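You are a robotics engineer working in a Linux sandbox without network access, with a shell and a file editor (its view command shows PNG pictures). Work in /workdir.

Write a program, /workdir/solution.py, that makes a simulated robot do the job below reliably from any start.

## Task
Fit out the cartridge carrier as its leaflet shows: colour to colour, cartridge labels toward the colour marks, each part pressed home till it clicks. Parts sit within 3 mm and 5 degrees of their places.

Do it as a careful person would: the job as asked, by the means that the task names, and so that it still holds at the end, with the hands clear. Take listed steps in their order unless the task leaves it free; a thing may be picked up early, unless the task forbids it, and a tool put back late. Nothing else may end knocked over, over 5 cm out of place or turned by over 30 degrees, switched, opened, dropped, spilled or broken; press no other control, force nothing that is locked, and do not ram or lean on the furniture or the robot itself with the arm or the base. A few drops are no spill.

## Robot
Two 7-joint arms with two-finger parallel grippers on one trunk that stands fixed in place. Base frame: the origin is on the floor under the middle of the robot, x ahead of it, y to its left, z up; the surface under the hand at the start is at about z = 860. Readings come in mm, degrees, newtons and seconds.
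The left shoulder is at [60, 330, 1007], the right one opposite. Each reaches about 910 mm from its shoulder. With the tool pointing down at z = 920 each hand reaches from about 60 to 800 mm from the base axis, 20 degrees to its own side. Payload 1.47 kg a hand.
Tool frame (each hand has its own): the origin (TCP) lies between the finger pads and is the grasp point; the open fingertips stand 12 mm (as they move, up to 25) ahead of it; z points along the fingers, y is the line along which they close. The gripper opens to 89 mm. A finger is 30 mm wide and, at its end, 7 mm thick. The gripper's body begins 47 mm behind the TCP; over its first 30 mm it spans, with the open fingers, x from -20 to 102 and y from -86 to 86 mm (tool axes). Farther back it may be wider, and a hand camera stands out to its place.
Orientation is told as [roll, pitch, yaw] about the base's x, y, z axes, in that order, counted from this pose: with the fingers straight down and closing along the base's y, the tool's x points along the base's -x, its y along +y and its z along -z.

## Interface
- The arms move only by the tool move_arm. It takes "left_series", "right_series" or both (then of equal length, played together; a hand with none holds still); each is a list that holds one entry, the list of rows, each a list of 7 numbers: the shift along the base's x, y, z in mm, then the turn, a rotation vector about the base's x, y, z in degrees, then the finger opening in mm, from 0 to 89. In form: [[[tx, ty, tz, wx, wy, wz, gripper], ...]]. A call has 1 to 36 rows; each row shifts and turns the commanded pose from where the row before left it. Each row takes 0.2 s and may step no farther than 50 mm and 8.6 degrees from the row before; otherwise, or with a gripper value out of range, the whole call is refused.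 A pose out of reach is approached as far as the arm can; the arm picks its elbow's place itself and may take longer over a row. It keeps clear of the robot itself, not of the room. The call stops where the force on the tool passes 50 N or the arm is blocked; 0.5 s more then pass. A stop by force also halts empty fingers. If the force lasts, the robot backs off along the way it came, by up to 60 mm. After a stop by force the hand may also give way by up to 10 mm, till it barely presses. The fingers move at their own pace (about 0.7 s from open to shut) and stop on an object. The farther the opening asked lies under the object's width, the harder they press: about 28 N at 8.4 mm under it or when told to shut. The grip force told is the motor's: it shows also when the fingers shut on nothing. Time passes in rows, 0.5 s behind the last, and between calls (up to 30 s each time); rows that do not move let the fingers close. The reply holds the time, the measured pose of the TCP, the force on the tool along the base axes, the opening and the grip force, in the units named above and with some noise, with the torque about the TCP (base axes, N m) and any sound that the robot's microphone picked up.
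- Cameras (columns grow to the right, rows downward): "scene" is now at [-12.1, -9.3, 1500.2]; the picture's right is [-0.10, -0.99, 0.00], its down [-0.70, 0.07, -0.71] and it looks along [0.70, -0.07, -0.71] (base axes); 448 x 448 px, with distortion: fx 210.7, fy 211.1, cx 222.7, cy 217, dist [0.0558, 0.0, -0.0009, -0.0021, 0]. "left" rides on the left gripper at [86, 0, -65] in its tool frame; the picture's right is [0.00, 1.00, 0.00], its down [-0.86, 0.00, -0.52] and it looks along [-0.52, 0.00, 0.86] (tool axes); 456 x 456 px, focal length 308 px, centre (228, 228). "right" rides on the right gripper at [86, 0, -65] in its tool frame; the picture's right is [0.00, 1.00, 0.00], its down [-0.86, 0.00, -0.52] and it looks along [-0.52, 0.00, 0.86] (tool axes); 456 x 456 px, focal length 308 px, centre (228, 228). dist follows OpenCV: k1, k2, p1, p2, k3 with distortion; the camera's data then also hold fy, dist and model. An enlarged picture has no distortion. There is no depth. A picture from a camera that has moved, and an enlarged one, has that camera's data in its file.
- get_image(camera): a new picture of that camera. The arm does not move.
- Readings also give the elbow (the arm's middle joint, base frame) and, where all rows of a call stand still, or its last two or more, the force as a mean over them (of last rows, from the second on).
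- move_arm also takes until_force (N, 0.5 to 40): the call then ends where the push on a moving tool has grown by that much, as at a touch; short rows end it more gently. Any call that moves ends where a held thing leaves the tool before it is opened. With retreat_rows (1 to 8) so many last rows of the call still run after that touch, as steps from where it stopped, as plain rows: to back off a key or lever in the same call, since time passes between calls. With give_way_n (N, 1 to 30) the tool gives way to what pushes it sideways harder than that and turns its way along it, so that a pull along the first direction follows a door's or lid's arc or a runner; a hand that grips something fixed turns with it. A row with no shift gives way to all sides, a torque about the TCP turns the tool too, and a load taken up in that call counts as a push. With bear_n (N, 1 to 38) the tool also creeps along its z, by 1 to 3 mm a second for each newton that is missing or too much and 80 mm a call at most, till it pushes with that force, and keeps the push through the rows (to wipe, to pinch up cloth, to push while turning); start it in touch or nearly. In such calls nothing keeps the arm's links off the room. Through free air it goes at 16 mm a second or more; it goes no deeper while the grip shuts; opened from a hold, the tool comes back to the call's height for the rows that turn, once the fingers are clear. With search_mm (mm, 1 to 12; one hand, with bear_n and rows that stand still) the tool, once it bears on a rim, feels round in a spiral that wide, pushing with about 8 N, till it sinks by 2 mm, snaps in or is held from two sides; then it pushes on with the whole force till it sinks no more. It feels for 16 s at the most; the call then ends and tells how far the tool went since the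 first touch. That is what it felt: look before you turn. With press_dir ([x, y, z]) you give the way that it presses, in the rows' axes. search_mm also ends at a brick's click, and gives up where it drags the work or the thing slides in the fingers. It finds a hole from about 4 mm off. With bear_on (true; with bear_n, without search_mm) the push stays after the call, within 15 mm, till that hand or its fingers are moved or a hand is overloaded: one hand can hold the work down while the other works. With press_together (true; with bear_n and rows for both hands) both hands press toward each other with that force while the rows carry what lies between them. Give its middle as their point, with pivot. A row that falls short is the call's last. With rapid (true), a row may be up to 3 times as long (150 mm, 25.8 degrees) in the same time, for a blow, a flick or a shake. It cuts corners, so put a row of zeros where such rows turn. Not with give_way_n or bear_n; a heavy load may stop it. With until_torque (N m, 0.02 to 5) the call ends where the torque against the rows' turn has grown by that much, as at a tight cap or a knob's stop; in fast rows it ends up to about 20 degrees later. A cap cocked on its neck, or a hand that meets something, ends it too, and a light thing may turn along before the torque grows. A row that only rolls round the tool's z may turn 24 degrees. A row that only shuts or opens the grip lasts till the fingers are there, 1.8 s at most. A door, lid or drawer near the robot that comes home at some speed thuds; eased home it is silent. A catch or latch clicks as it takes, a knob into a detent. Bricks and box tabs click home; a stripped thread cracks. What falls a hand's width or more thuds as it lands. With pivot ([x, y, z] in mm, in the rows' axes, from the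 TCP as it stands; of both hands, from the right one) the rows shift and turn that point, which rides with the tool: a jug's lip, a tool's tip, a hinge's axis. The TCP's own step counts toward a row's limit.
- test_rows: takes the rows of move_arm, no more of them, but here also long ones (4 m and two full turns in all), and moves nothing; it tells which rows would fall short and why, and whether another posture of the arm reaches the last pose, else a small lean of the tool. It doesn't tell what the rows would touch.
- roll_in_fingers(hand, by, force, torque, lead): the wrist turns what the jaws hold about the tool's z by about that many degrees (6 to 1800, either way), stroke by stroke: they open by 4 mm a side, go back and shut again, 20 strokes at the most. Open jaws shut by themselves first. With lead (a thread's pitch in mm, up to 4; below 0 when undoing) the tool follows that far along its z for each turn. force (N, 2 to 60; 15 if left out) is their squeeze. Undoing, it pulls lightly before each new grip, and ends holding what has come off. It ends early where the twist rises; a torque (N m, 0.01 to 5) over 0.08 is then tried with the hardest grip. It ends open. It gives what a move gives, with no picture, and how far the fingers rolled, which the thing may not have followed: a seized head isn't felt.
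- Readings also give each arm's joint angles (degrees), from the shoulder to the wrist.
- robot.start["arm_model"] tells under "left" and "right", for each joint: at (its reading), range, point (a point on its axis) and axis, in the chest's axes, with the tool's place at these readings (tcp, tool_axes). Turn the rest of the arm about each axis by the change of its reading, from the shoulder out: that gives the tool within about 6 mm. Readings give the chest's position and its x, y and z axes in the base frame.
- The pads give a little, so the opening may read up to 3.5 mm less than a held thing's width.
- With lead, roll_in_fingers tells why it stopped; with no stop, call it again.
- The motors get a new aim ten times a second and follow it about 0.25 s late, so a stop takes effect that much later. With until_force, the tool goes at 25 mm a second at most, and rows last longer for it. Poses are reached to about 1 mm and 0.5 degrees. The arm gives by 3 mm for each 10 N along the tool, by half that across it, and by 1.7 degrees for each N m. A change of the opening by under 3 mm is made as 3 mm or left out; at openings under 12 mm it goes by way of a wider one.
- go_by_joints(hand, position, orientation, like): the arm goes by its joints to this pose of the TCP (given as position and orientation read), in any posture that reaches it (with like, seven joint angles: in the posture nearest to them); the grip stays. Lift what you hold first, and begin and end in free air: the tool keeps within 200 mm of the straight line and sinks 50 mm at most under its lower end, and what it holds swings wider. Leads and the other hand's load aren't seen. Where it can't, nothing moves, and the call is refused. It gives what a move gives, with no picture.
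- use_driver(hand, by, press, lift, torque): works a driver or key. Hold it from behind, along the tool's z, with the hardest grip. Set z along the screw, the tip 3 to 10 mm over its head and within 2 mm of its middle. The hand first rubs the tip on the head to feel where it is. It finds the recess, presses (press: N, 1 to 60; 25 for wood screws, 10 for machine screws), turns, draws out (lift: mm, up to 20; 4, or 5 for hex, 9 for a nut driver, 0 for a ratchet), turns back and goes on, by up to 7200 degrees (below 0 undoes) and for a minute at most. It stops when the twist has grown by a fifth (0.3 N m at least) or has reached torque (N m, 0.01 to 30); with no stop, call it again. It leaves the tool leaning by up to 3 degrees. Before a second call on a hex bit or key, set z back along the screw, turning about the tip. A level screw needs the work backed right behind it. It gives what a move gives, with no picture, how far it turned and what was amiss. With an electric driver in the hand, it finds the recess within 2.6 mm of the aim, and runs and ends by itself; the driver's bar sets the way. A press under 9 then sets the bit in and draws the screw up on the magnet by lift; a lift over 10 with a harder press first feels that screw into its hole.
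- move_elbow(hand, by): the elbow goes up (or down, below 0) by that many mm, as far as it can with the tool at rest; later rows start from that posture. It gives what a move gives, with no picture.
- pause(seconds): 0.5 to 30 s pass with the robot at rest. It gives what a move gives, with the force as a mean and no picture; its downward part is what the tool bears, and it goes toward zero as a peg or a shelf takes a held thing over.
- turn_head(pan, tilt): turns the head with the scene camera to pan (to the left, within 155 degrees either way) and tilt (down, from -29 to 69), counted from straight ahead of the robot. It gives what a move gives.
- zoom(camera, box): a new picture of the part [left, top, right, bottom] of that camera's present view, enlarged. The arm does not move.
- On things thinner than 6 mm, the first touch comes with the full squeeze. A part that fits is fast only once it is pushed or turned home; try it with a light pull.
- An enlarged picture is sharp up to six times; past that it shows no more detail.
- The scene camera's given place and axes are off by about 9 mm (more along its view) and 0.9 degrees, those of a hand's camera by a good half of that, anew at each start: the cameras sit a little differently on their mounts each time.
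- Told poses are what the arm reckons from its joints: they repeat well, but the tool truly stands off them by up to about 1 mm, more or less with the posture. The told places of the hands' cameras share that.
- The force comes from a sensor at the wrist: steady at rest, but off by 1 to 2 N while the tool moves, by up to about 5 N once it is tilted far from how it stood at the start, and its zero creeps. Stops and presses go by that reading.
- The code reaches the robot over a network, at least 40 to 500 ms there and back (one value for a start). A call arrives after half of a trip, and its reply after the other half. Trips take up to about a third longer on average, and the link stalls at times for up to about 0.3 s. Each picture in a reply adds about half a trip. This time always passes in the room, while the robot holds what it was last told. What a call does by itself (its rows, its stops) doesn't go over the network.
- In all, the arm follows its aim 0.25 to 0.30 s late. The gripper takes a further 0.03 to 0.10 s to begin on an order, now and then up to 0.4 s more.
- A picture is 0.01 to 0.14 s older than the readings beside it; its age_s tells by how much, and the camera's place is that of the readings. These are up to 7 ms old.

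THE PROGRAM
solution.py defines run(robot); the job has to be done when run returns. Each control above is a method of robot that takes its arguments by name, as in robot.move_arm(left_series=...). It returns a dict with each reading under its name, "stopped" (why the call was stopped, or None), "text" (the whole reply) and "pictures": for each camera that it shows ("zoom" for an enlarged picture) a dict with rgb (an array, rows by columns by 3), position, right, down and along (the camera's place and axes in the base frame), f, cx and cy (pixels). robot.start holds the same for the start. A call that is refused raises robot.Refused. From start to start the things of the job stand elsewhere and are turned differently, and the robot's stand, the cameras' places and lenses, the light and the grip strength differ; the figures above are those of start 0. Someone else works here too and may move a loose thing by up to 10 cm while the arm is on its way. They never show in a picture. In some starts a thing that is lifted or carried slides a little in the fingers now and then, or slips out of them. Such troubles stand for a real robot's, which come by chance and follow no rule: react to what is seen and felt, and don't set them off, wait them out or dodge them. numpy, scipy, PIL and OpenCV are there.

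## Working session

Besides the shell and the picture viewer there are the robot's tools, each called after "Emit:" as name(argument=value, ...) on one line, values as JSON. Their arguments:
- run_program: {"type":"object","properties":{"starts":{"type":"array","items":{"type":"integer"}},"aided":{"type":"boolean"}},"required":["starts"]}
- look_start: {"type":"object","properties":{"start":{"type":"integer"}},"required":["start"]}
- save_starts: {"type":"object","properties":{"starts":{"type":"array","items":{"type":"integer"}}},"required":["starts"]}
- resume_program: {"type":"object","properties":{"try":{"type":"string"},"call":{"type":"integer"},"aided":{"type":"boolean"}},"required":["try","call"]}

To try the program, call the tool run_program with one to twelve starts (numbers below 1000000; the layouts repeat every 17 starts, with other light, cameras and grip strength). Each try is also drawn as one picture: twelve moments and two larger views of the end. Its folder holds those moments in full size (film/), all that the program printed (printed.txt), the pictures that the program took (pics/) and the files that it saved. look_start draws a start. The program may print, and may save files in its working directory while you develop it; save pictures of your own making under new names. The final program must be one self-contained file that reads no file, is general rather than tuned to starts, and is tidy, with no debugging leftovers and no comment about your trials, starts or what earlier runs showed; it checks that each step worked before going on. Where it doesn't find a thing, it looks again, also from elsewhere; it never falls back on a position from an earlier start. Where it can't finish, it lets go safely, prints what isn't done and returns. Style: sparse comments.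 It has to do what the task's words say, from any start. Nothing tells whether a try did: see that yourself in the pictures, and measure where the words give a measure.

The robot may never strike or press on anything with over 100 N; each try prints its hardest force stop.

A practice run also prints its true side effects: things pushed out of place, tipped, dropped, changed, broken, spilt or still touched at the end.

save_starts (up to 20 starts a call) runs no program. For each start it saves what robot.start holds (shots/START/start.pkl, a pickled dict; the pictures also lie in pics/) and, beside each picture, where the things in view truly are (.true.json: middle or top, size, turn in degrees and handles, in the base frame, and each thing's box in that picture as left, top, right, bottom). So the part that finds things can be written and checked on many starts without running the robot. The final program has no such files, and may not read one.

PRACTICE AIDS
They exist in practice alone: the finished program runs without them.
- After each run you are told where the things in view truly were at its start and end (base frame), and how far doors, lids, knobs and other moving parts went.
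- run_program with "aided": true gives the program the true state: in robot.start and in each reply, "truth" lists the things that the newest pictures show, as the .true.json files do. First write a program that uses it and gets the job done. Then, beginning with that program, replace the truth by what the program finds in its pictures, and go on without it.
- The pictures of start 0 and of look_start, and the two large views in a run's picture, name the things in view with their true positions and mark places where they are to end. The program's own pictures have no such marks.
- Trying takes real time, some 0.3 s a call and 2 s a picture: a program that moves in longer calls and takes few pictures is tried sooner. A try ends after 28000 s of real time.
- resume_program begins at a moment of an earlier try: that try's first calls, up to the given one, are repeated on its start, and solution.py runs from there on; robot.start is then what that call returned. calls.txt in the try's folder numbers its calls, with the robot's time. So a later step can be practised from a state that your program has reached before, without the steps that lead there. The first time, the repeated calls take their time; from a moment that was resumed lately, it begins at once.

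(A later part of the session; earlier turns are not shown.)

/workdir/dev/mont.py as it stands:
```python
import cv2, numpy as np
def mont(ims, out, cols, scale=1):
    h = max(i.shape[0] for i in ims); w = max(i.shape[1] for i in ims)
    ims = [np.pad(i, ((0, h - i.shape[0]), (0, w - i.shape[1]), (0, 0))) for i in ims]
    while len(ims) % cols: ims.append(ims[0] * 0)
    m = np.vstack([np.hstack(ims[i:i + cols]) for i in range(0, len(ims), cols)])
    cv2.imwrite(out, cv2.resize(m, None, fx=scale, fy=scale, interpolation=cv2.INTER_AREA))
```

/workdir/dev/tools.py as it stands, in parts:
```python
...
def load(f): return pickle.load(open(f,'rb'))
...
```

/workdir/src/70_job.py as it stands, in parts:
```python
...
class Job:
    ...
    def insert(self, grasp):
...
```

Emit:
run_program(starts=[101,102,103,104,105,106,107,108])

```text
start 101: the program ran to its end; ended at 1804 s after 762 calls; force stops 0; side effects: none; picture: runs/029_start101/film.png
truly, at the start (base frame, mm): print head middle [644.0, -281.0, 874.0], turned 83.0 degrees; strip sensor middle [485.0, -289.0, 874.0], turned 47.0 degrees; black cartridge middle [490.0, -78.0, 879.0], turned -156.0 degrees; grey cartridge middle [526.0, 79.0, 875.0], turned 68.0 degrees; blue cartridge middle [613.0, 151.0, 875.0], turned -73.0 degrees; pink cartridge middle [575.0, 215.0, 875.0], turned -170.0 degrees; yellow cartridge middle [471.0, 139.0, 875.0], turned 107.0 degrees; black tube connector middle [440.0, -191.0, 872.0], turned -10.0 degrees; blue tube connector middle [493.0, -340.0, 872.0], turned 49.0 degrees; pink tube connector middle [508.0, -228.0, 872.0], turned -79.0 degrees; yellow tube connector middle [478.0, 84.0, 872.0], turned 54.0 degrees; clamp bar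 middle [643.0, -19.0, 872.0], turned -99.0 degrees; folded teal t-shirt middle [561.0, -494.0, 891.0], turned -89.0 degrees; folded teal t-shirt middle [571.0, -490.0, 870.0], turned -91.0 degrees; green job board middle [546.0, -50.0, 867.0], turned -90.0 degrees; carrier body middle [571.0, -65.0, 903.0], turned -90.0 degrees
truly, at the end (base frame, mm): strip sensor middle [567.0, -141.0, 882.0], turned -90.0 degrees; black cartridge middle [567.0, -7.0, 913.0], turned -90.0 degrees; grey cartridge middle [567.0, -32.0, 913.0], turned -90.0 degrees; blue cartridge middle [567.0, -53.0, 913.0], turned -90.0 degrees; pink cartridge middle [567.0, -74.0, 913.0], turned -90.0 degrees; yellow cartridge middle [567.0, -95.0, 913.0], turned -90.0 degrees; clamp bar middle [555.0, -49.0, 937.0], turned 90.0 degrees; teal t-shirt middle [558.0, 380.0, 882.0], its own corners (two of the hem, then the upper outer ends) [[507.0, 357.0, 863.0], [562.0, 386.0, 862.0], [590.0, 318.0, 861.0], [514.0, 495.0, 861.0]], the middle of its top edge [603.0, 415.0, 862.0], 22% lying open; folded teal t-shirt middle [561.0, -494.0, 891.0], turned -89.0 degrees; folded teal t-shirt middle [571.0, -490.0, 870.0], turned -91.0 degrees
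Every part clicked home.

start 102: the program ran to its end; ended at 1669 s after 731 calls; force stops 0; side effects: none; picture: runs/029_start102/film.png
truly, at the start (base frame, mm): print head middle [509.0, -341.0, 874.0], turned 102.0 degrees; strip sensor middle [503.0, -237.0, 874.0], turned -176.0 degrees; black cartridge middle [803.0, 18.0, 873.0], turned -177.0 degrees; grey cartridge middle [532.0, 78.0, 875.0], turned 75.0 degrees; blue cartridge middle [694.0, -64.0, 892.0], turned 21.0 degrees; pink cartridge middle [599.0, 108.0, 875.0], turned 10.0 degrees; yellow cartridge middle [537.0, 169.0, 875.0], turned 22.0 degrees; black tube connector middle [640.0, -317.0, 872.0], turned -173.0 degrees; grey tube connector middle [689.0, -388.0, 872.0], turned 172.0 degrees; blue tube connector middle [580.0, -296.0, 872.0], turned -21.0 degrees; pink tube connector middle [455.0, -120.0, 866.0], turned -129.0 degrees; yellow tube connector middle [610.0, -378.0, 872.0], turned -180.0 degrees; clamp bar middle [518.0, -100.0, 872.0], turned -90.0 degrees; green job board middle [596.0, -100.0, 867.0], turned -90.0 degrees; carrier body middle [621.0, -115.0, 903.0], turned -90.0 degrees; teal t-shirt middle [608.0, 330.0, 882.0], its own corners (two of the hem, then the upper outer ends) [[557.0, 307.0, 863.0], [612.0, 336.0, 862.0], [640.0, 268.0, 861.0], [564.0, 445.0, 861.0]], the middle of its top edge [653.0, 365.0, 862.0], 22% lying open
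truly, at the end (base frame, mm): strip sensor middle [616.0, -192.0, 882.0], turned -90.0 degrees; black cartridge middle [616.0, -57.0, 913.0], turned -90.0 degrees; grey cartridge middle [616.0, -83.0, 913.0], turned -90.0 degrees; blue cartridge middle [616.0, -104.0, 913.0], turned -90.0 degrees; pink cartridge middle [616.0, -125.0, 913.0], turned -90.0 degrees; yellow cartridge middle [616.0, -146.0, 913.0], turned -90.0 degrees; clamp bar middle [604.0, -100.0, 937.0], turned 90.0 degrees; teal t-shirt middle [608.0, 330.0, 882.0], its own corners (two of the hem, then the upper outer ends) [[557.0, 307.0, 863.0], [612.0, 336.0, 862.0], [640.0, 268.0, 861.0], [564.0, 445.0, 861.0]], the middle of its top edge [653.0, 365.0, 862.0], 22% lying open; folded teal t-shirt middle [611.0, -544.0, 891.0], turned -89.0 degrees; folded teal t-shirt middle [621.0, -540.0, 870.0], turned -91.0 degrees
Every part clicked home.

start 103: the program ran to its end; ended at 1822 s after 740 calls; force stops 0; side effects: none; picture: runs/029_start103/film.png
truly, at the start (base frame, mm): print head middle [606.0, -273.0, 874.0], turned 112.0 degrees; strip sensor middle [568.0, -208.0, 874.0], turned 164.0 degrees; black cartridge middle [589.0, 142.0, 879.0], turned -39.0 degrees; grey cartridge middle [468.0, -2.0, 875.0], turned 152.0 degrees; blue cartridge middle [469.0, 171.0, 875.0], turned 157.0 degrees; pink cartridge middle [518.0, 168.0, 875.0], turned -8.0 degrees; yellow cartridge middle [503.0, -84.0, 875.0], turned 169.0 degrees; black tube connector middle [499.0, -211.0, 872.0], turned -106.0 degrees; grey tube connector middle [546.0, 91.0, 872.0], turned 8.0 degrees; blue tube connector middle [502.0, -175.0, 872.0], turned -52.0 degrees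; pink tube connector middle [665.0, -166.0, 874.0], turned 179.0 degrees; yellow tube connector middle [632.0, -148.0, 872.0], turned 25.0 degrees; clamp bar middle [644.0, -11.0, 872.0], turned 89.0 degrees; carrier body middle [571.0, -65.0, 903.0], turned -90.0 degrees; green job board middle [546.0, -50.0, 867.0], turned -90.0 degrees
truly, at the end (base frame, mm): black cartridge middle [567.0, -7.0, 913.0], turned -90.0 degrees; grey cartridge middle [567.0, -32.0, 913.0], turned -90.0 degrees; blue cartridge middle [567.0, -53.0, 913.0], turned -90.0 degrees; pink cartridge middle [567.0, -74.0, 913.0], turned -90.0 degrees; yellow cartridge middle [567.0, -95.0, 913.0], turned -90.0 degrees; clamp bar middle [555.0, -49.0, 937.0], turned -90.0 degrees; teal t-shirt middle [558.0, 380.0, 882.0], its own corners (two of the hem, then the upper outer ends) [[507.0, 357.0, 863.0], [562.0, 386.0, 862.0], [590.0, 318.0, 861.0], [514.0, 495.0, 861.0]], the middle of its top edge [603.0, 415.0, 862.0], 22% lying open; folded teal t-shirt middle [561.0, -495.0, 891.0], turned -89.0 degrees; folded teal t-shirt middle [571.0, -491.0, 870.0], turned -91.0 degrees
Every part clicked home.

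start 104: the program ran to its end; ended at 1951 s after 770 calls; force stops 0; side effects: none; picture: runs/029_start104/film.png
truly, at the start (base frame, mm): print head middle [482.0, -209.0, 874.0], turned 153.0 degrees; strip sensor middle [636.0, -97.0, 874.0], turned 156.0 degrees; black cartridge middle [638.0, 130.0, 879.0], turned -67.0 degrees; grey cartridge middle [457.0, 94.0, 875.0], turned -154.0 degrees; blue cartridge middle [510.0, 214.0, 875.0], turned 80.0 degrees; pink cartridge middle [601.0, 210.0, 892.0], turned -95.0 degrees; yellow cartridge middle [653.0, 33.0, 892.0], turned 171.0 degrees; black tube connector middle [615.0, -233.0, 872.0], turned -19.0 degrees; grey tube connector middle [586.0, -312.0, 872.0], turned 15.0 degrees; blue tube connector middle [417.0, -332.0, 871.0], turned -161.0 degrees; pink tube connector middle [504.0, -151.0, 872.0], turned -108.0 degrees; yellow tube connector middle [473.0, -153.0, 872.0], turned -79.0 degrees; clamp bar middle [468.0, -50.0, 872.0], turned -90.0 degrees; green job board middle [546.0, -50.0, 867.0], turned -90.0 degrees; carrier body middle [571.0, -65.0, 903.0], turned -90.0 degrees; folded teal t-shirt middle [561.0, -494.0, 891.0], turned -89.0 degrees
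truly, at the end (base frame, mm): print head middle [566.0, -49.0, 878.0], turned 90.0 degrees; strip sensor middle [567.0, -141.0, 882.0], turned -90.0 degrees; black cartridge middle [566.0, -7.0, 913.0], turned -90.0 degrees; grey cartridge middle [566.0, -32.0, 913.0], turned -90.0 degrees; blue cartridge middle [566.0, -53.0, 913.0], turned -90.0 degrees; pink cartridge middle [567.0, -74.0, 913.0], turned -90.0 degrees; yellow cartridge middle [567.0, -95.0, 913.0], turned -90.0 degrees; black tube connector middle [579.0, -7.0, 943.0], turned -152.0 degrees; pink tube connector middle [580.0, -74.0, 943.0], turned 20.0 degrees; yellow tube connector middle [580.0, -95.0, 943.0], turned -105.0 degrees; clamp bar middle [554.0, -49.0, 937.0], turned 90.0 degrees; teal t-shirt middle [558.0, 380.0, 882.0], its own corners (two of the hem, then the upper outer ends) [[507.0, 357.0, 863.0], [562.0, 386.0, 862.0], [590.0, 318.0, 861.0], [514.0, 495.0, 861.0]], the middle of its top edge [603.0, 415.0, 862.0], 22% lying open; folded teal t-shirt middle [561.0, -494.0, 891.0], turned -89.0 degrees; folded teal t-shirt middle [571.0, -490.0, 870.0], turned -91.0 degrees
Every part clicked home.

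start 105: the program ran to its end; ended at 1911 s after 797 calls; force stops 0; side effects: none; picture: runs/029_start105/film.png
truly, at the start (base frame, mm): print head middle [700.0, -281.0, 874.0], turned -94.0 degrees; strip sensor middle [685.0, -232.0, 874.0], turned -102.0 degrees; black cartridge middle [533.0, 73.0, 879.0], turned 121.0 degrees; grey cartridge middle [633.0, 183.0, 875.0], turned -56.0 degrees; blue cartridge middle [552.0, 172.0, 875.0], turned -150.0 degrees; pink cartridge middle [706.0, 77.0, 892.0], turned 4.0 degrees; yellow cartridge middle [651.0, 40.0, 892.0], turned -90.0 degrees; black tube connector middle [600.0, 11.0, 872.0], turned 156.0 degrees; grey tube connector middle [658.0, -384.0, 872.0], turned 122.0 degrees; blue tube connector middle [551.0, -349.0, 872.0], turned -133.0 degrees; pink tube connector middle [738.0, -213.0, 866.0], turned 6.0 degrees; yellow tube connector middle [555.0, -311.0, 872.0], turned 75.0 degrees; clamp bar middle [490.0, -152.0, 872.0], turned 85.0 degrees; carrier body middle [621.0, -115.0, 903.0], turned -90.0 degrees; green job board middle [596.0, -100.0, 867.0], turned -90.0 degrees; folded teal t-shirt middle [611.0, -544.0, 891.0], turned -89.0 degrees
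truly, at the end (base frame, mm): strip sensor middle [617.0, -191.0, 882.0], turned 90.0 degrees; black cartridge middle [617.0, -57.0, 913.0], turned -90.0 degrees; grey cartridge middle [617.0, -82.0, 913.0], turned -90.0 degrees; blue cartridge middle [617.0, -103.0, 913.0], turned -90.0 degrees; pink cartridge middle [617.0, -124.0, 913.0], turned -90.0 degrees; yellow cartridge middle [617.0, -145.0, 913.0], turned -90.0 degrees; black tube connector middle [630.0, -57.0, 943.0], turned 64.0 degrees; grey tube connector middle [630.0, -82.0, 943.0], turned -139.0 degrees; blue tube connector middle [630.0, -103.0, 943.0], turned 31.0 degrees; pink tube connector middle [630.0, -124.0, 943.0], turned -135.0 degrees; clamp bar middle [605.0, -99.0, 937.0], turned -90.0 degrees; teal t-shirt middle [608.0, 330.0, 882.0], its own corners (two of the hem, then the upper outer ends) [[557.0, 307.0, 863.0], [612.0, 336.0, 862.0], [640.0, 268.0, 861.0], [564.0, 445.0, 861.0]], the middle of its top edge [653.0, 365.0, 862.0], 22% lying open; folded teal t-shirt middle [611.0, -544.0, 891.0], turned -89.0 degrees; folded teal t-shirt middle [621.0, -540.0, 870.0], turned -91.0 degrees
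Every part clicked home.

start 106: the program ran to its end; ended at 1968 s after 756 calls; force stops 0; side effects: none; picture: runs/029_start106/film.png
truly, at the start (base frame, mm): print head middle [452.0, -231.0, 874.0], turned 169.0 degrees; strip sensor middle [502.0, -135.0, 874.0], turned 72.0 degrees; black cartridge middle [525.0, 72.0, 879.0], turned 94.0 degrees; grey cartridge middle [469.0, 67.0, 875.0], turned 23.0 degrees; blue cartridge middle [468.0, 214.0, 875.0], turned -108.0 degrees; pink cartridge middle [690.0, 80.0, 872.0], turned 0.0 degrees; yellow cartridge middle [634.0, 168.0, 875.0], turned -1.0 degrees; black tube connector middle [499.0, -341.0, 872.0], turned -30.0 degrees; grey tube connector middle [687.0, -277.0, 866.0], turned -45.0 degrees; blue tube connector middle [446.0, -177.0, 872.0], turned -154.0 degrees; pink tube connector middle [545.0, -210.0, 872.0], turned -171.0 degrees; yellow tube connector middle [614.0, -228.0, 872.0], turned -44.0 degrees; clamp bar middle [468.0, -50.0, 872.0], turned -90.0 degrees; green job board middle [546.0, -50.0, 867.0], turned -90.0 degrees; carrier body middle [571.0, -65.0, 903.0], turned -90.0 degrees; teal t-shirt middle [558.0, 380.0, 882.0], its own corners (two of the hem, then the upper outer ends) [[507.0, 357.0, 863.0], [562.0, 386.0, 862.0], [590.0, 318.0, 861.0], [514.0, 495.0, 861.0]], the middle of its top edge [603.0, 415.0, 862.0], 22% lying open
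truly, at the end (base frame, mm): strip sensor middle [567.0, -142.0, 882.0], turned -89.0 degrees; black cartridge middle [567.0, -7.0, 913.0], turned -90.0 degrees; grey cartridge middle [567.0, -32.0, 913.0], turned -90.0 degrees; blue cartridge middle [567.0, -53.0, 913.0], turned -90.0 degrees; pink cartridge middle [567.0, -74.0, 913.0], turned -90.0 degrees; yellow cartridge middle [567.0, -95.0, 913.0], turned -90.0 degrees; grey tube connector middle [580.0, -32.0, 944.0], turned 18.0 degrees; blue tube connector middle [580.0, -53.0, 943.0], turned 20.0 degrees; pink tube connector middle [580.0, -74.0, 943.0], turned -129.0 degrees; yellow tube connector middle [580.0, -95.0, 943.0], turned 20.0 degrees; clamp bar middle [555.0, -50.0, 937.0], turned 90.0 degrees; teal t-shirt middle [558.0, 380.0, 882.0], its own corners (two of the hem, then the upper outer ends) [[507.0, 357.0, 863.0], [562.0, 386.0, 862.0], [590.0, 318.0, 861.0], [514.0, 495.0, 861.0]], the middle of its top edge [603.0, 415.0, 862.0], 22% lying open; folded teal t-shirt middle [561.0, -494.0, 891.0], turned -89.0 degrees; folded teal t-shirt middle [571.0, -490.0, 870.0], turned -91.0 degrees
Every part clicked home.

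start 107: the program ran to its end; ended at 1683 s after 767 calls; force stops 0; side effects: none; picture: runs/029_start107/film.png
truly, at the start (base frame, mm): print head middle [587.0, -258.0, 874.0], turned 49.0 degrees; strip sensor middle [687.0, -197.0, 868.0], turned 173.0 degrees; black cartridge middle [689.0, 112.0, 886.0], turned 179.0 degrees; grey cartridge middle [619.0, 112.0, 875.0], turned -116.0 degrees; blue cartridge middle [456.0, 150.0, 875.0], turned -64.0 degrees; pink cartridge middle [504.0, 21.0, 875.0], turned -161.0 degrees; yellow cartridge middle [492.0, -162.0, 875.0], turned 161.0 degrees; black tube connector middle [450.0, -337.0, 872.0], turned -79.0 degrees; grey tube connector middle [559.0, -308.0, 872.0], turned 147.0 degrees; blue tube connector middle [458.0, -19.0, 872.0], turned 80.0 degrees; pink tube connector middle [456.0, -83.0, 872.0], turned -27.0 degrees; yellow tube connector middle [511.0, -238.0, 872.0], turned 23.0 degrees; clamp bar middle [405.0, -257.0, 866.0], turned 96.0 degrees; carrier body middle [571.0, -65.0, 903.0], turned -90.0 degrees; green job board middle [546.0, -50.0, 867.0], turned -90.0 degrees; teal t-shirt middle [558.0, 380.0, 882.0], its own corners (two of the hem, then the upper outer ends) [[507.0, 357.0, 863.0], [562.0, 386.0, 862.0], [590.0, 318.0, 861.0], [514.0, 495.0, 861.0]], the middle of its top edge [603.0, 415.0, 862.0], 22% lying open
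truly, at the end (base frame, mm): strip sensor middle [566.0, -141.0, 882.0], turned 90.0 degrees; black cartridge middle [566.0, -7.0, 913.0], turned -90.0 degrees; grey cartridge middle [566.0, -32.0, 913.0], turned -90.0 degrees; blue cartridge middle [566.0, -53.0, 913.0], turned -90.0 degrees; pink cartridge middle [566.0, -74.0, 913.0], turned -90.0 degrees; yellow cartridge middle [566.0, -95.0, 913.0], turned -90.0 degrees; clamp bar middle [554.0, -49.0, 937.0], turned -90.0 degrees; teal t-shirt middle [558.0, 380.0, 882.0], its own corners (two of the hem, then the upper outer ends) [[507.0, 357.0, 863.0], [562.0, 386.0, 862.0], [590.0, 318.0, 861.0], [514.0, 495.0, 861.0]], the middle of its top edge [603.0, 415.0, 862.0], 22% lying open; folded teal t-shirt middle [561.0, -494.0, 891.0], turned -89.0 degrees; folded teal t-shirt middle [571.0, -490.0, 870.0], turned -91.0 degrees
Every part clicked home.

start 108: the program ran to its end; ended at 1505 s after 670 calls; force stops 0; side effects: none; picture: runs/029_start108/film.png
truly, at the start (base frame, mm): print head middle [594.0, -205.0, 874.0], turned -37.0 degrees; strip sensor middle [443.0, -335.0, 874.0], turned 88.0 degrees; black cartridge middle [517.0, 224.0, 879.0], turned -51.0 degrees; grey cartridge middle [531.0, 134.0, 875.0], turned -32.0 degrees; blue cartridge middle [480.0, 165.0, 875.0], turned -143.0 degrees; pink cartridge middle [625.0, 225.0, 875.0], turned -167.0 degrees; yellow cartridge middle [531.0, 71.0, 875.0], turned -56.0 degrees; black tube connector middle [496.0, -179.0, 872.0], turned -168.0 degrees; grey tube connector middle [480.0, 79.0, 872.0], turned 83.0 degrees; blue tube connector middle [515.0, -136.0, 872.0], turned -70.0 degrees;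 pink tube connector middle [468.0, -211.0, 872.0], turned 77.0 degrees; yellow tube connector middle [647.0, -228.0, 872.0], turned 31.0 degrees; clamp bar middle [468.0, -50.0, 872.0], turned -90.0 degrees; green job board middle [546.0, -50.0, 867.0], turned -90.0 degrees; carrier body middle [571.0, -65.0, 903.0], turned -90.0 degrees
truly, at the end (base frame, mm): print head middle [566.0, -49.0, 878.0], turned -90.0 degrees; strip sensor middle [566.0, -141.0, 882.0], turned -90.0 degrees; black cartridge middle [567.0, -7.0, 913.0], turned -90.0 degrees; grey cartridge middle [566.0, -32.0, 913.0], turned -90.0 degrees; blue cartridge middle [566.0, -53.0, 913.0], turned -90.0 degrees; pink cartridge middle [566.0, -74.0, 913.0], turned -90.0 degrees; yellow cartridge middle [566.0, -95.0, 913.0], turned -90.0 degrees; black tube connector middle [579.0, -7.0, 943.0], turned 66.0 degrees; grey tube connector middle [579.0, -32.0, 943.0], turned 14.0 degrees; blue tube connector middle [579.0, -53.0, 943.0], turned -42.0 degrees; pink tube connector middle [580.0, -74.0, 943.0], turned 63.0 degrees; yellow tube connector middle [579.0, -95.0, 943.0], turned 53.0 degrees; clamp bar middle [554.0, -49.0, 937.0], turned 90.0 degrees; teal t-shirt middle [558.0, 380.0, 882.0], its own corners (two of the hem, then the upper outer ends) [[507.0, 357.0, 863.0], [562.0, 386.0, 862.0], [590.0, 318.0, 861.0], [514.0, 495.0, 861.0]], the middle of its top edge [603.0, 415.0, 862.0], 22% lying open; folded teal t-shirt middle [561.0, -494.0, 891.0], turned -89.0 degrees; folded teal t-shirt middle [571.0, -490.0, 870.0], turned -91.0 degrees
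Every part clicked home.
```

```bash
cd /workdir; ls runs/029_start101 runs/029_start101/film; head -c 600 runs/029_start101/calls.txt; cat dev/mine.py; cmp solution.py runs/029_start101/solution.py && echo same; python3 -c "
import cv2
print(cv2.imread('runs/029_start101/film.png').shape)"
```

```text
runs/029_start101:
calls.txt
film
film.png
pics
printed.txt
solution.py

runs/029_start101/film:
00_0s.png
01_52s.png
02_104s.png
03_203s.png
04_291s.png
05_409s.png
06_589s.png
07_836s.png
08_1087s.png
09_1342s.png
10_1571s.png
11_1804s.png
1 6.7 s move_arm
2 13.3 s move_arm
3 14.6 s turn_head
4 14.8 s zoom
5 21.2 s move_arm
6 21.4 s zoom
7 23.0 s move_arm
8 23.2 s zoom
9 32.8 s move_arm
10 37.1 s move_arm
11 37.3 s zoom
12 46.2 s move_arm
13 47.7 s move_arm
14 49.0 s move_arm
15 50.4 s go_by_joints
16 51.9 s move_arm
17 52.0 s zoom
18 59.3 s move_arm
19 64.3 s move_arm
20 64.4 s zoom
21 66.0 s move_arm
22 66.1 s zoom
23 69.7 s move_arm
24 73.8 s move_arm
25 74.0 s zoom
26 82.9 s move_arm
27 84.6 s move_arm
28 84.7 s zoom
29 93.3 s move_arm
30 93.4 s zoom
31 97.2 s move_arm
32 97.3 s zoom
33 103.6 s move_arm
34 103.7 s zoom
35 10import sys,glob,re,numpy as np
for d in sorted(glob.glob('/workdir/runs/%s_*'%sys.argv[1])):
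    L=open(d+'/log.txt').read().splitlines(); seq={}; bad=[]
    for l in L:
        m=re.search(r'\] pick <(\w+) (\w+) (\w+)',l)
        if m: seq.setdefault(m[2][:3]+'.'+m[3][:3],[]).append(m[1][1] if m[1]!='fit' else 'F')
        m=re.search(r'\] shove (\w+) (\w+)',l)
        if m: seq.setdefault(m[1][:3]+'.'+m[2][:3],[]).append('>')
        m=re.search(r'SLIP (\w+) (\w+)',l)
        if m: seq[m[1][:3]+'.'+m[2][:3]].append('!')
        m=re.search(r'INJECT (\w+) (\w+)',l)
        if m: seq[m[1][:3]+'.'+m[2][:3]].append('#')
        m=re.search(r'inspect (\w+ \w+) (\w+) pic (\d+).*true-est \[(.*?)\] tilt (\S+)/(\d+)',l)
        if m:
            e=np.array(m[4].split(),float)
            if m[2]=='False' or np.linalg.norm(e)>2.3 or (m[5]!='None' and abs(float(m[5])-float(m[6]))>6): bad.append('%s %s p%s %s %s/%s'%(m[1],m[2],m[3],e,m[5],m[6]))
    print(d.split('/')[-1],' '.join('%s:%s'%(k,''.join(v)) for k,v in seq.items() if ''.join(v) not in('F','tF')),'surveys',sum('] survey' in l for l in L),'byj',sum('by_joints' in l for l in L))
    for b in bad[:int(sys.argv[2]) if len(sys.argv)>2 else 8]: print('    ',b)
same
(1000, 1280, 3)
```

View /workdir/runs/029_start101/film.png

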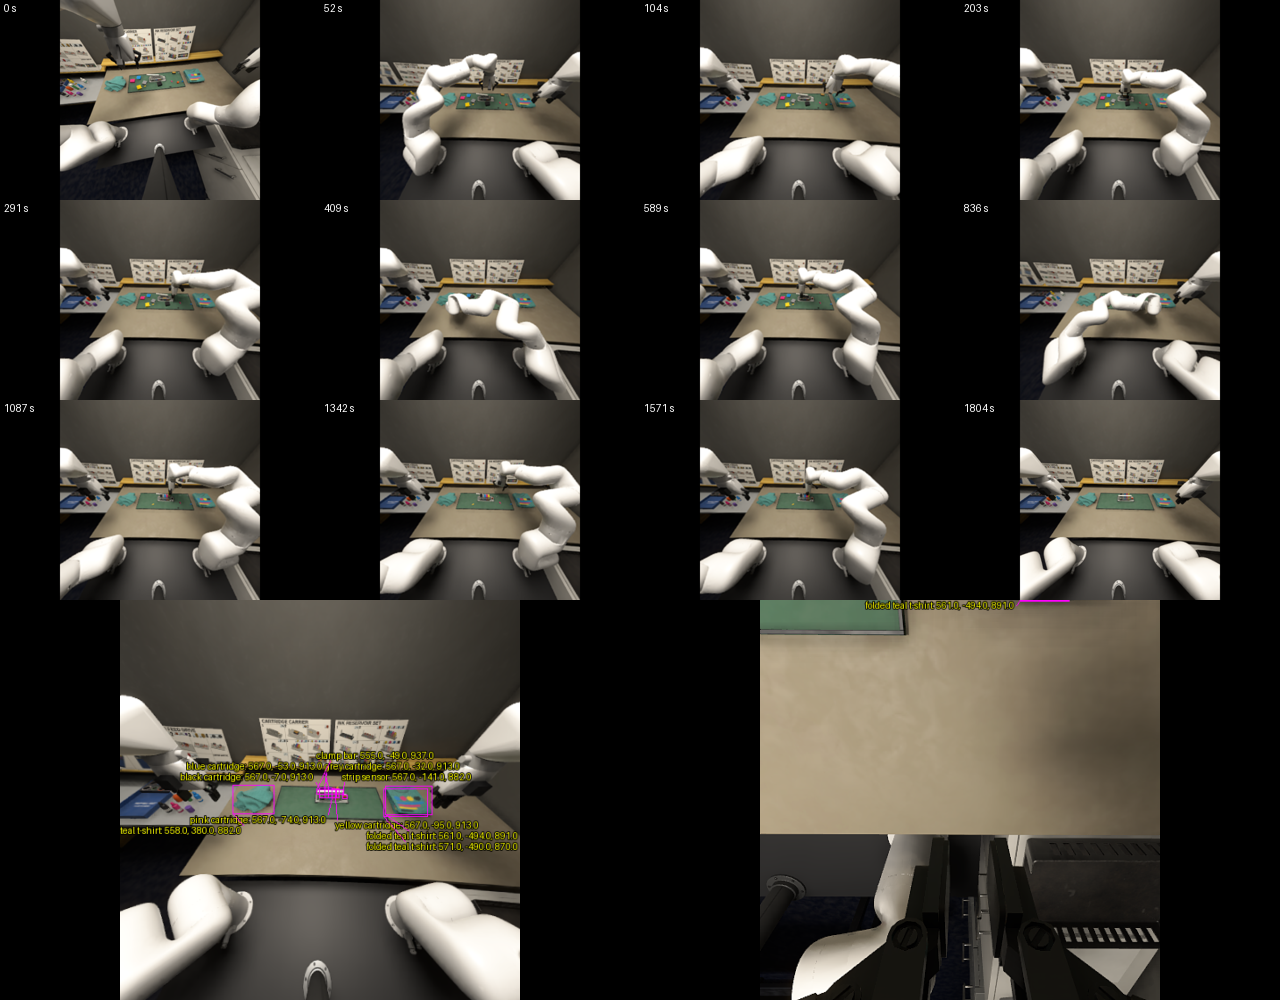

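```bash
cd /workdir; ls runs/029_start101/pics | tail -4; cat > dev/ends.py <<'EOF'
import sys,glob,cv2,numpy as np
sys.path.insert(0,'/workdir/dev')
from mont import mont
ims=[]
for d in sorted(glob.glob('/workdir/runs/%s_*'%sys.argv[1])):
    f=sorted(glob.glob(d+'/pics/*.png'))[-1]; im=cv2.resize(cv2.imread(f),(456,456))[20:330]
    cv2.putText(im,d[-3:],(5,25),0,0.8,(0,255,255),2); ims.append(im)
while len(ims)%3: ims.append(ims[0]*0)
cv2.imwrite('/workdir/m.png',np.vstack([np.hstack(ims[i:i+3]) for i in range(0,len(ims),3)]))
EOF
python3 dev/ends.py 029
```

```text
809_right.json
809_right.png
810_right.json
810_right.png
```

View /workdir/m.png

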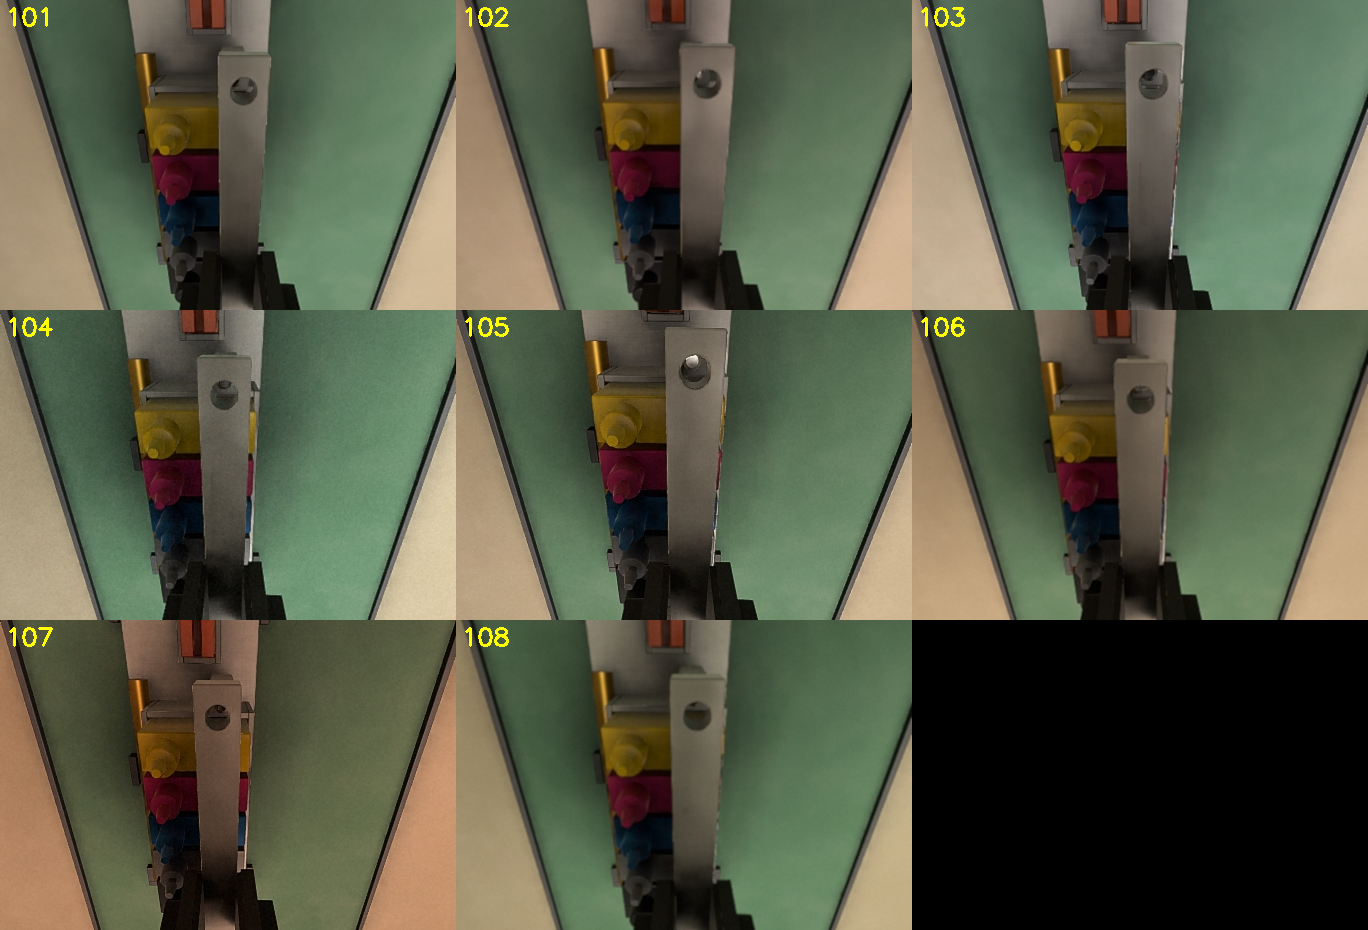

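```bash
cd /workdir; cat runs/029_start101/pics/810_right.json | head -c 500; echo; awk '{$1="";$2="";$3=""; print}' runs/029_start10*/calls.txt | sort | uniq -c | sort -rn | head; cat > dev/ends2.py <<'EOF'
import sys,glob,cv2,json,numpy as np
def cam(f):
    j=json.load(open(f[:-3]+'json')); j=j.get('camera',j) if isinstance(j.get('camera'),dict) else j
    return np.array(j['position']),np.array([j['right'],j['down'],j['along']]),j['f'],np.array([j['cx'],j['cy']])
def crop(f,p,mm):
    e,R,fl,c=cam(f); d=R@(p-e); uv=c+fl*d[:2]/d[2]; r=int(mm*fl/d[2]); im=cv2.imread(f)
    im=cv2.copyMakeBorder(im,r,r,r,r,0)[int(uv[1]):int(uv[1])+2*r,int(uv[0]):int(uv[0])+2*r]
    return cv2.resize(np.uint8(255*(im/255)**0.65),(225,225),interpolation=cv2.INTER_CUBIC)
cols=[]
for d in sorted(glob.glob('/workdir/runs/%s_*'%sys.argv[1])):
    n=int(d.split('start')[1]); C=np.array([622,-114,866.] if str(n) in sys.argv[2:] else [572,-64,866.])
    F=[f for f in sorted(glob.glob(d+'/pics/*.png')) if 'scene' not in f]; cams=[cam(f) for f in F]
    aim=lambda y:[i for i,(e,R,fl,c) in enumerate(cams) if fl<320 and abs(e[0]-C[0])<18 and abs(e[1]-C[1]-y)<8 and e[2]<1090 and R[2,1]>0.4]
    head=crop(F[aim(57-7-86)[0]],C+[-5,15,19],40)
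    p=C+[8,57,76]; after=[i for i in aim(57-3-86) if cams[i][0][0]-C[0]>2][-1]; best=[]
    for i in range(after+1,len(F)):
        e,R,fl,c=cams[i]; q=R@(p-e); uv=c+fl*q[:2]/q[2]
        if q[2]>0 and 15<uv.min() and uv.max()<441 and q[1]/q[2]<0.02: best.append((fl/q[2],i))
    ims=[head]+[crop(F[i],p+[0,-8,0],36) for _,i in sorted(best)[::-1][:1]]
    ims+=[crop(F[-1],p+[0,-8,0],36)]*(3-len(ims))
    cv2.putText(ims[0],str(n),(5,22),0,0.7,(0,255,255),2); cols.append(np.hstack(ims))
cols+=[cols[0]*0]*(len(cols)%2)
cv2.imwrite('/workdir/m.png',np.vstack([np.hstack(cols[i:i+2]) for i in range(0,len(cols),2)]))
EOF
python3 dev/ends2.py 029 102 105
```

```text
{"position": [552.6, -129.7, 1057.5], "right": [-1.0, 0.0095, 0.0023], "down": [0.0093, 0.8543, 0.5198], "along": [0.0031, 0.5198, -0.8543], "f": 307.9, "cx": 228.0, "cy": 228.0, "age_s": 0.041}
   4577    move_arm
   1104    zoom
    159    get_image
    104    pause
     41    go_by_joints
      8    turn_head
```

View /workdir/m.png

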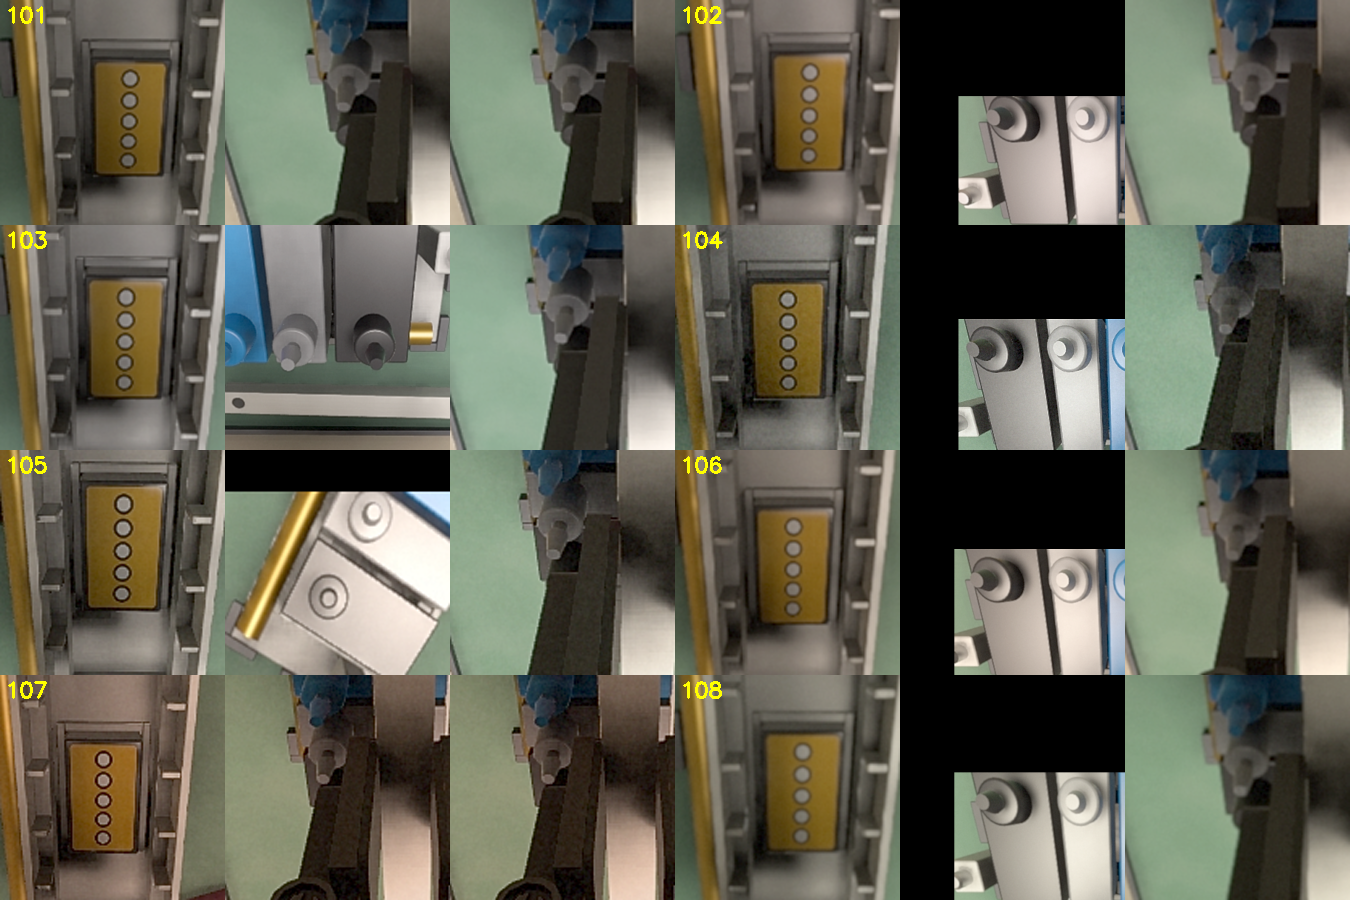

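```bash
cd /workdir; sed -n '1,8p' dev/ends2.py > dev/ends3.py; cat >> dev/ends3.py <<'EOF'
rows=[]
for s in sys.argv[1:]:
    run,far=s.split(':'); C=np.array([622,-114,866.] if far=='1' else [572,-64,866.]); d='/workdir/runs/'+run
    F=[f for f in sorted(glob.glob(d+'/pics/*.png')) if 'scene' not in f]; cams=[cam(f) for f in F]; p=C+[8,57,76]
    after=[i for i,(e,R,fl,c) in enumerate(cams) if fl<320 and 2<e[0]-C[0]<18 and abs(e[1]-C[1]+32)<8 and e[2]<1090 and R[2,1]>0.4][-1]; best=[]
    for i in range(after+1,len(F)-2):
        e,R,fl,c=cams[i]; q=R@(p-e); uv=c+fl*q[:2]/q[2]
        if q[2]>0 and 3<uv.min() and uv.max()<453: best.append((q[1]/q[2],i))
    ims=[crop(F[i],p+[0,-8,0],36) for _,i in sorted(best)[:6]]; ims+=[np.zeros((225,225,3),np.uint8)]*(6-len(ims))
    rows.append(np.hstack(ims)); cv2.putText(rows[-1],run[-3:],(5,22),0,0.7,(0,255,255),2)
cv2.imwrite('/workdir/m.png',np.vstack(rows))
EOF
python3 dev/ends3.py 029_start101:0 029_start107:0
```

```text
(no output)
```

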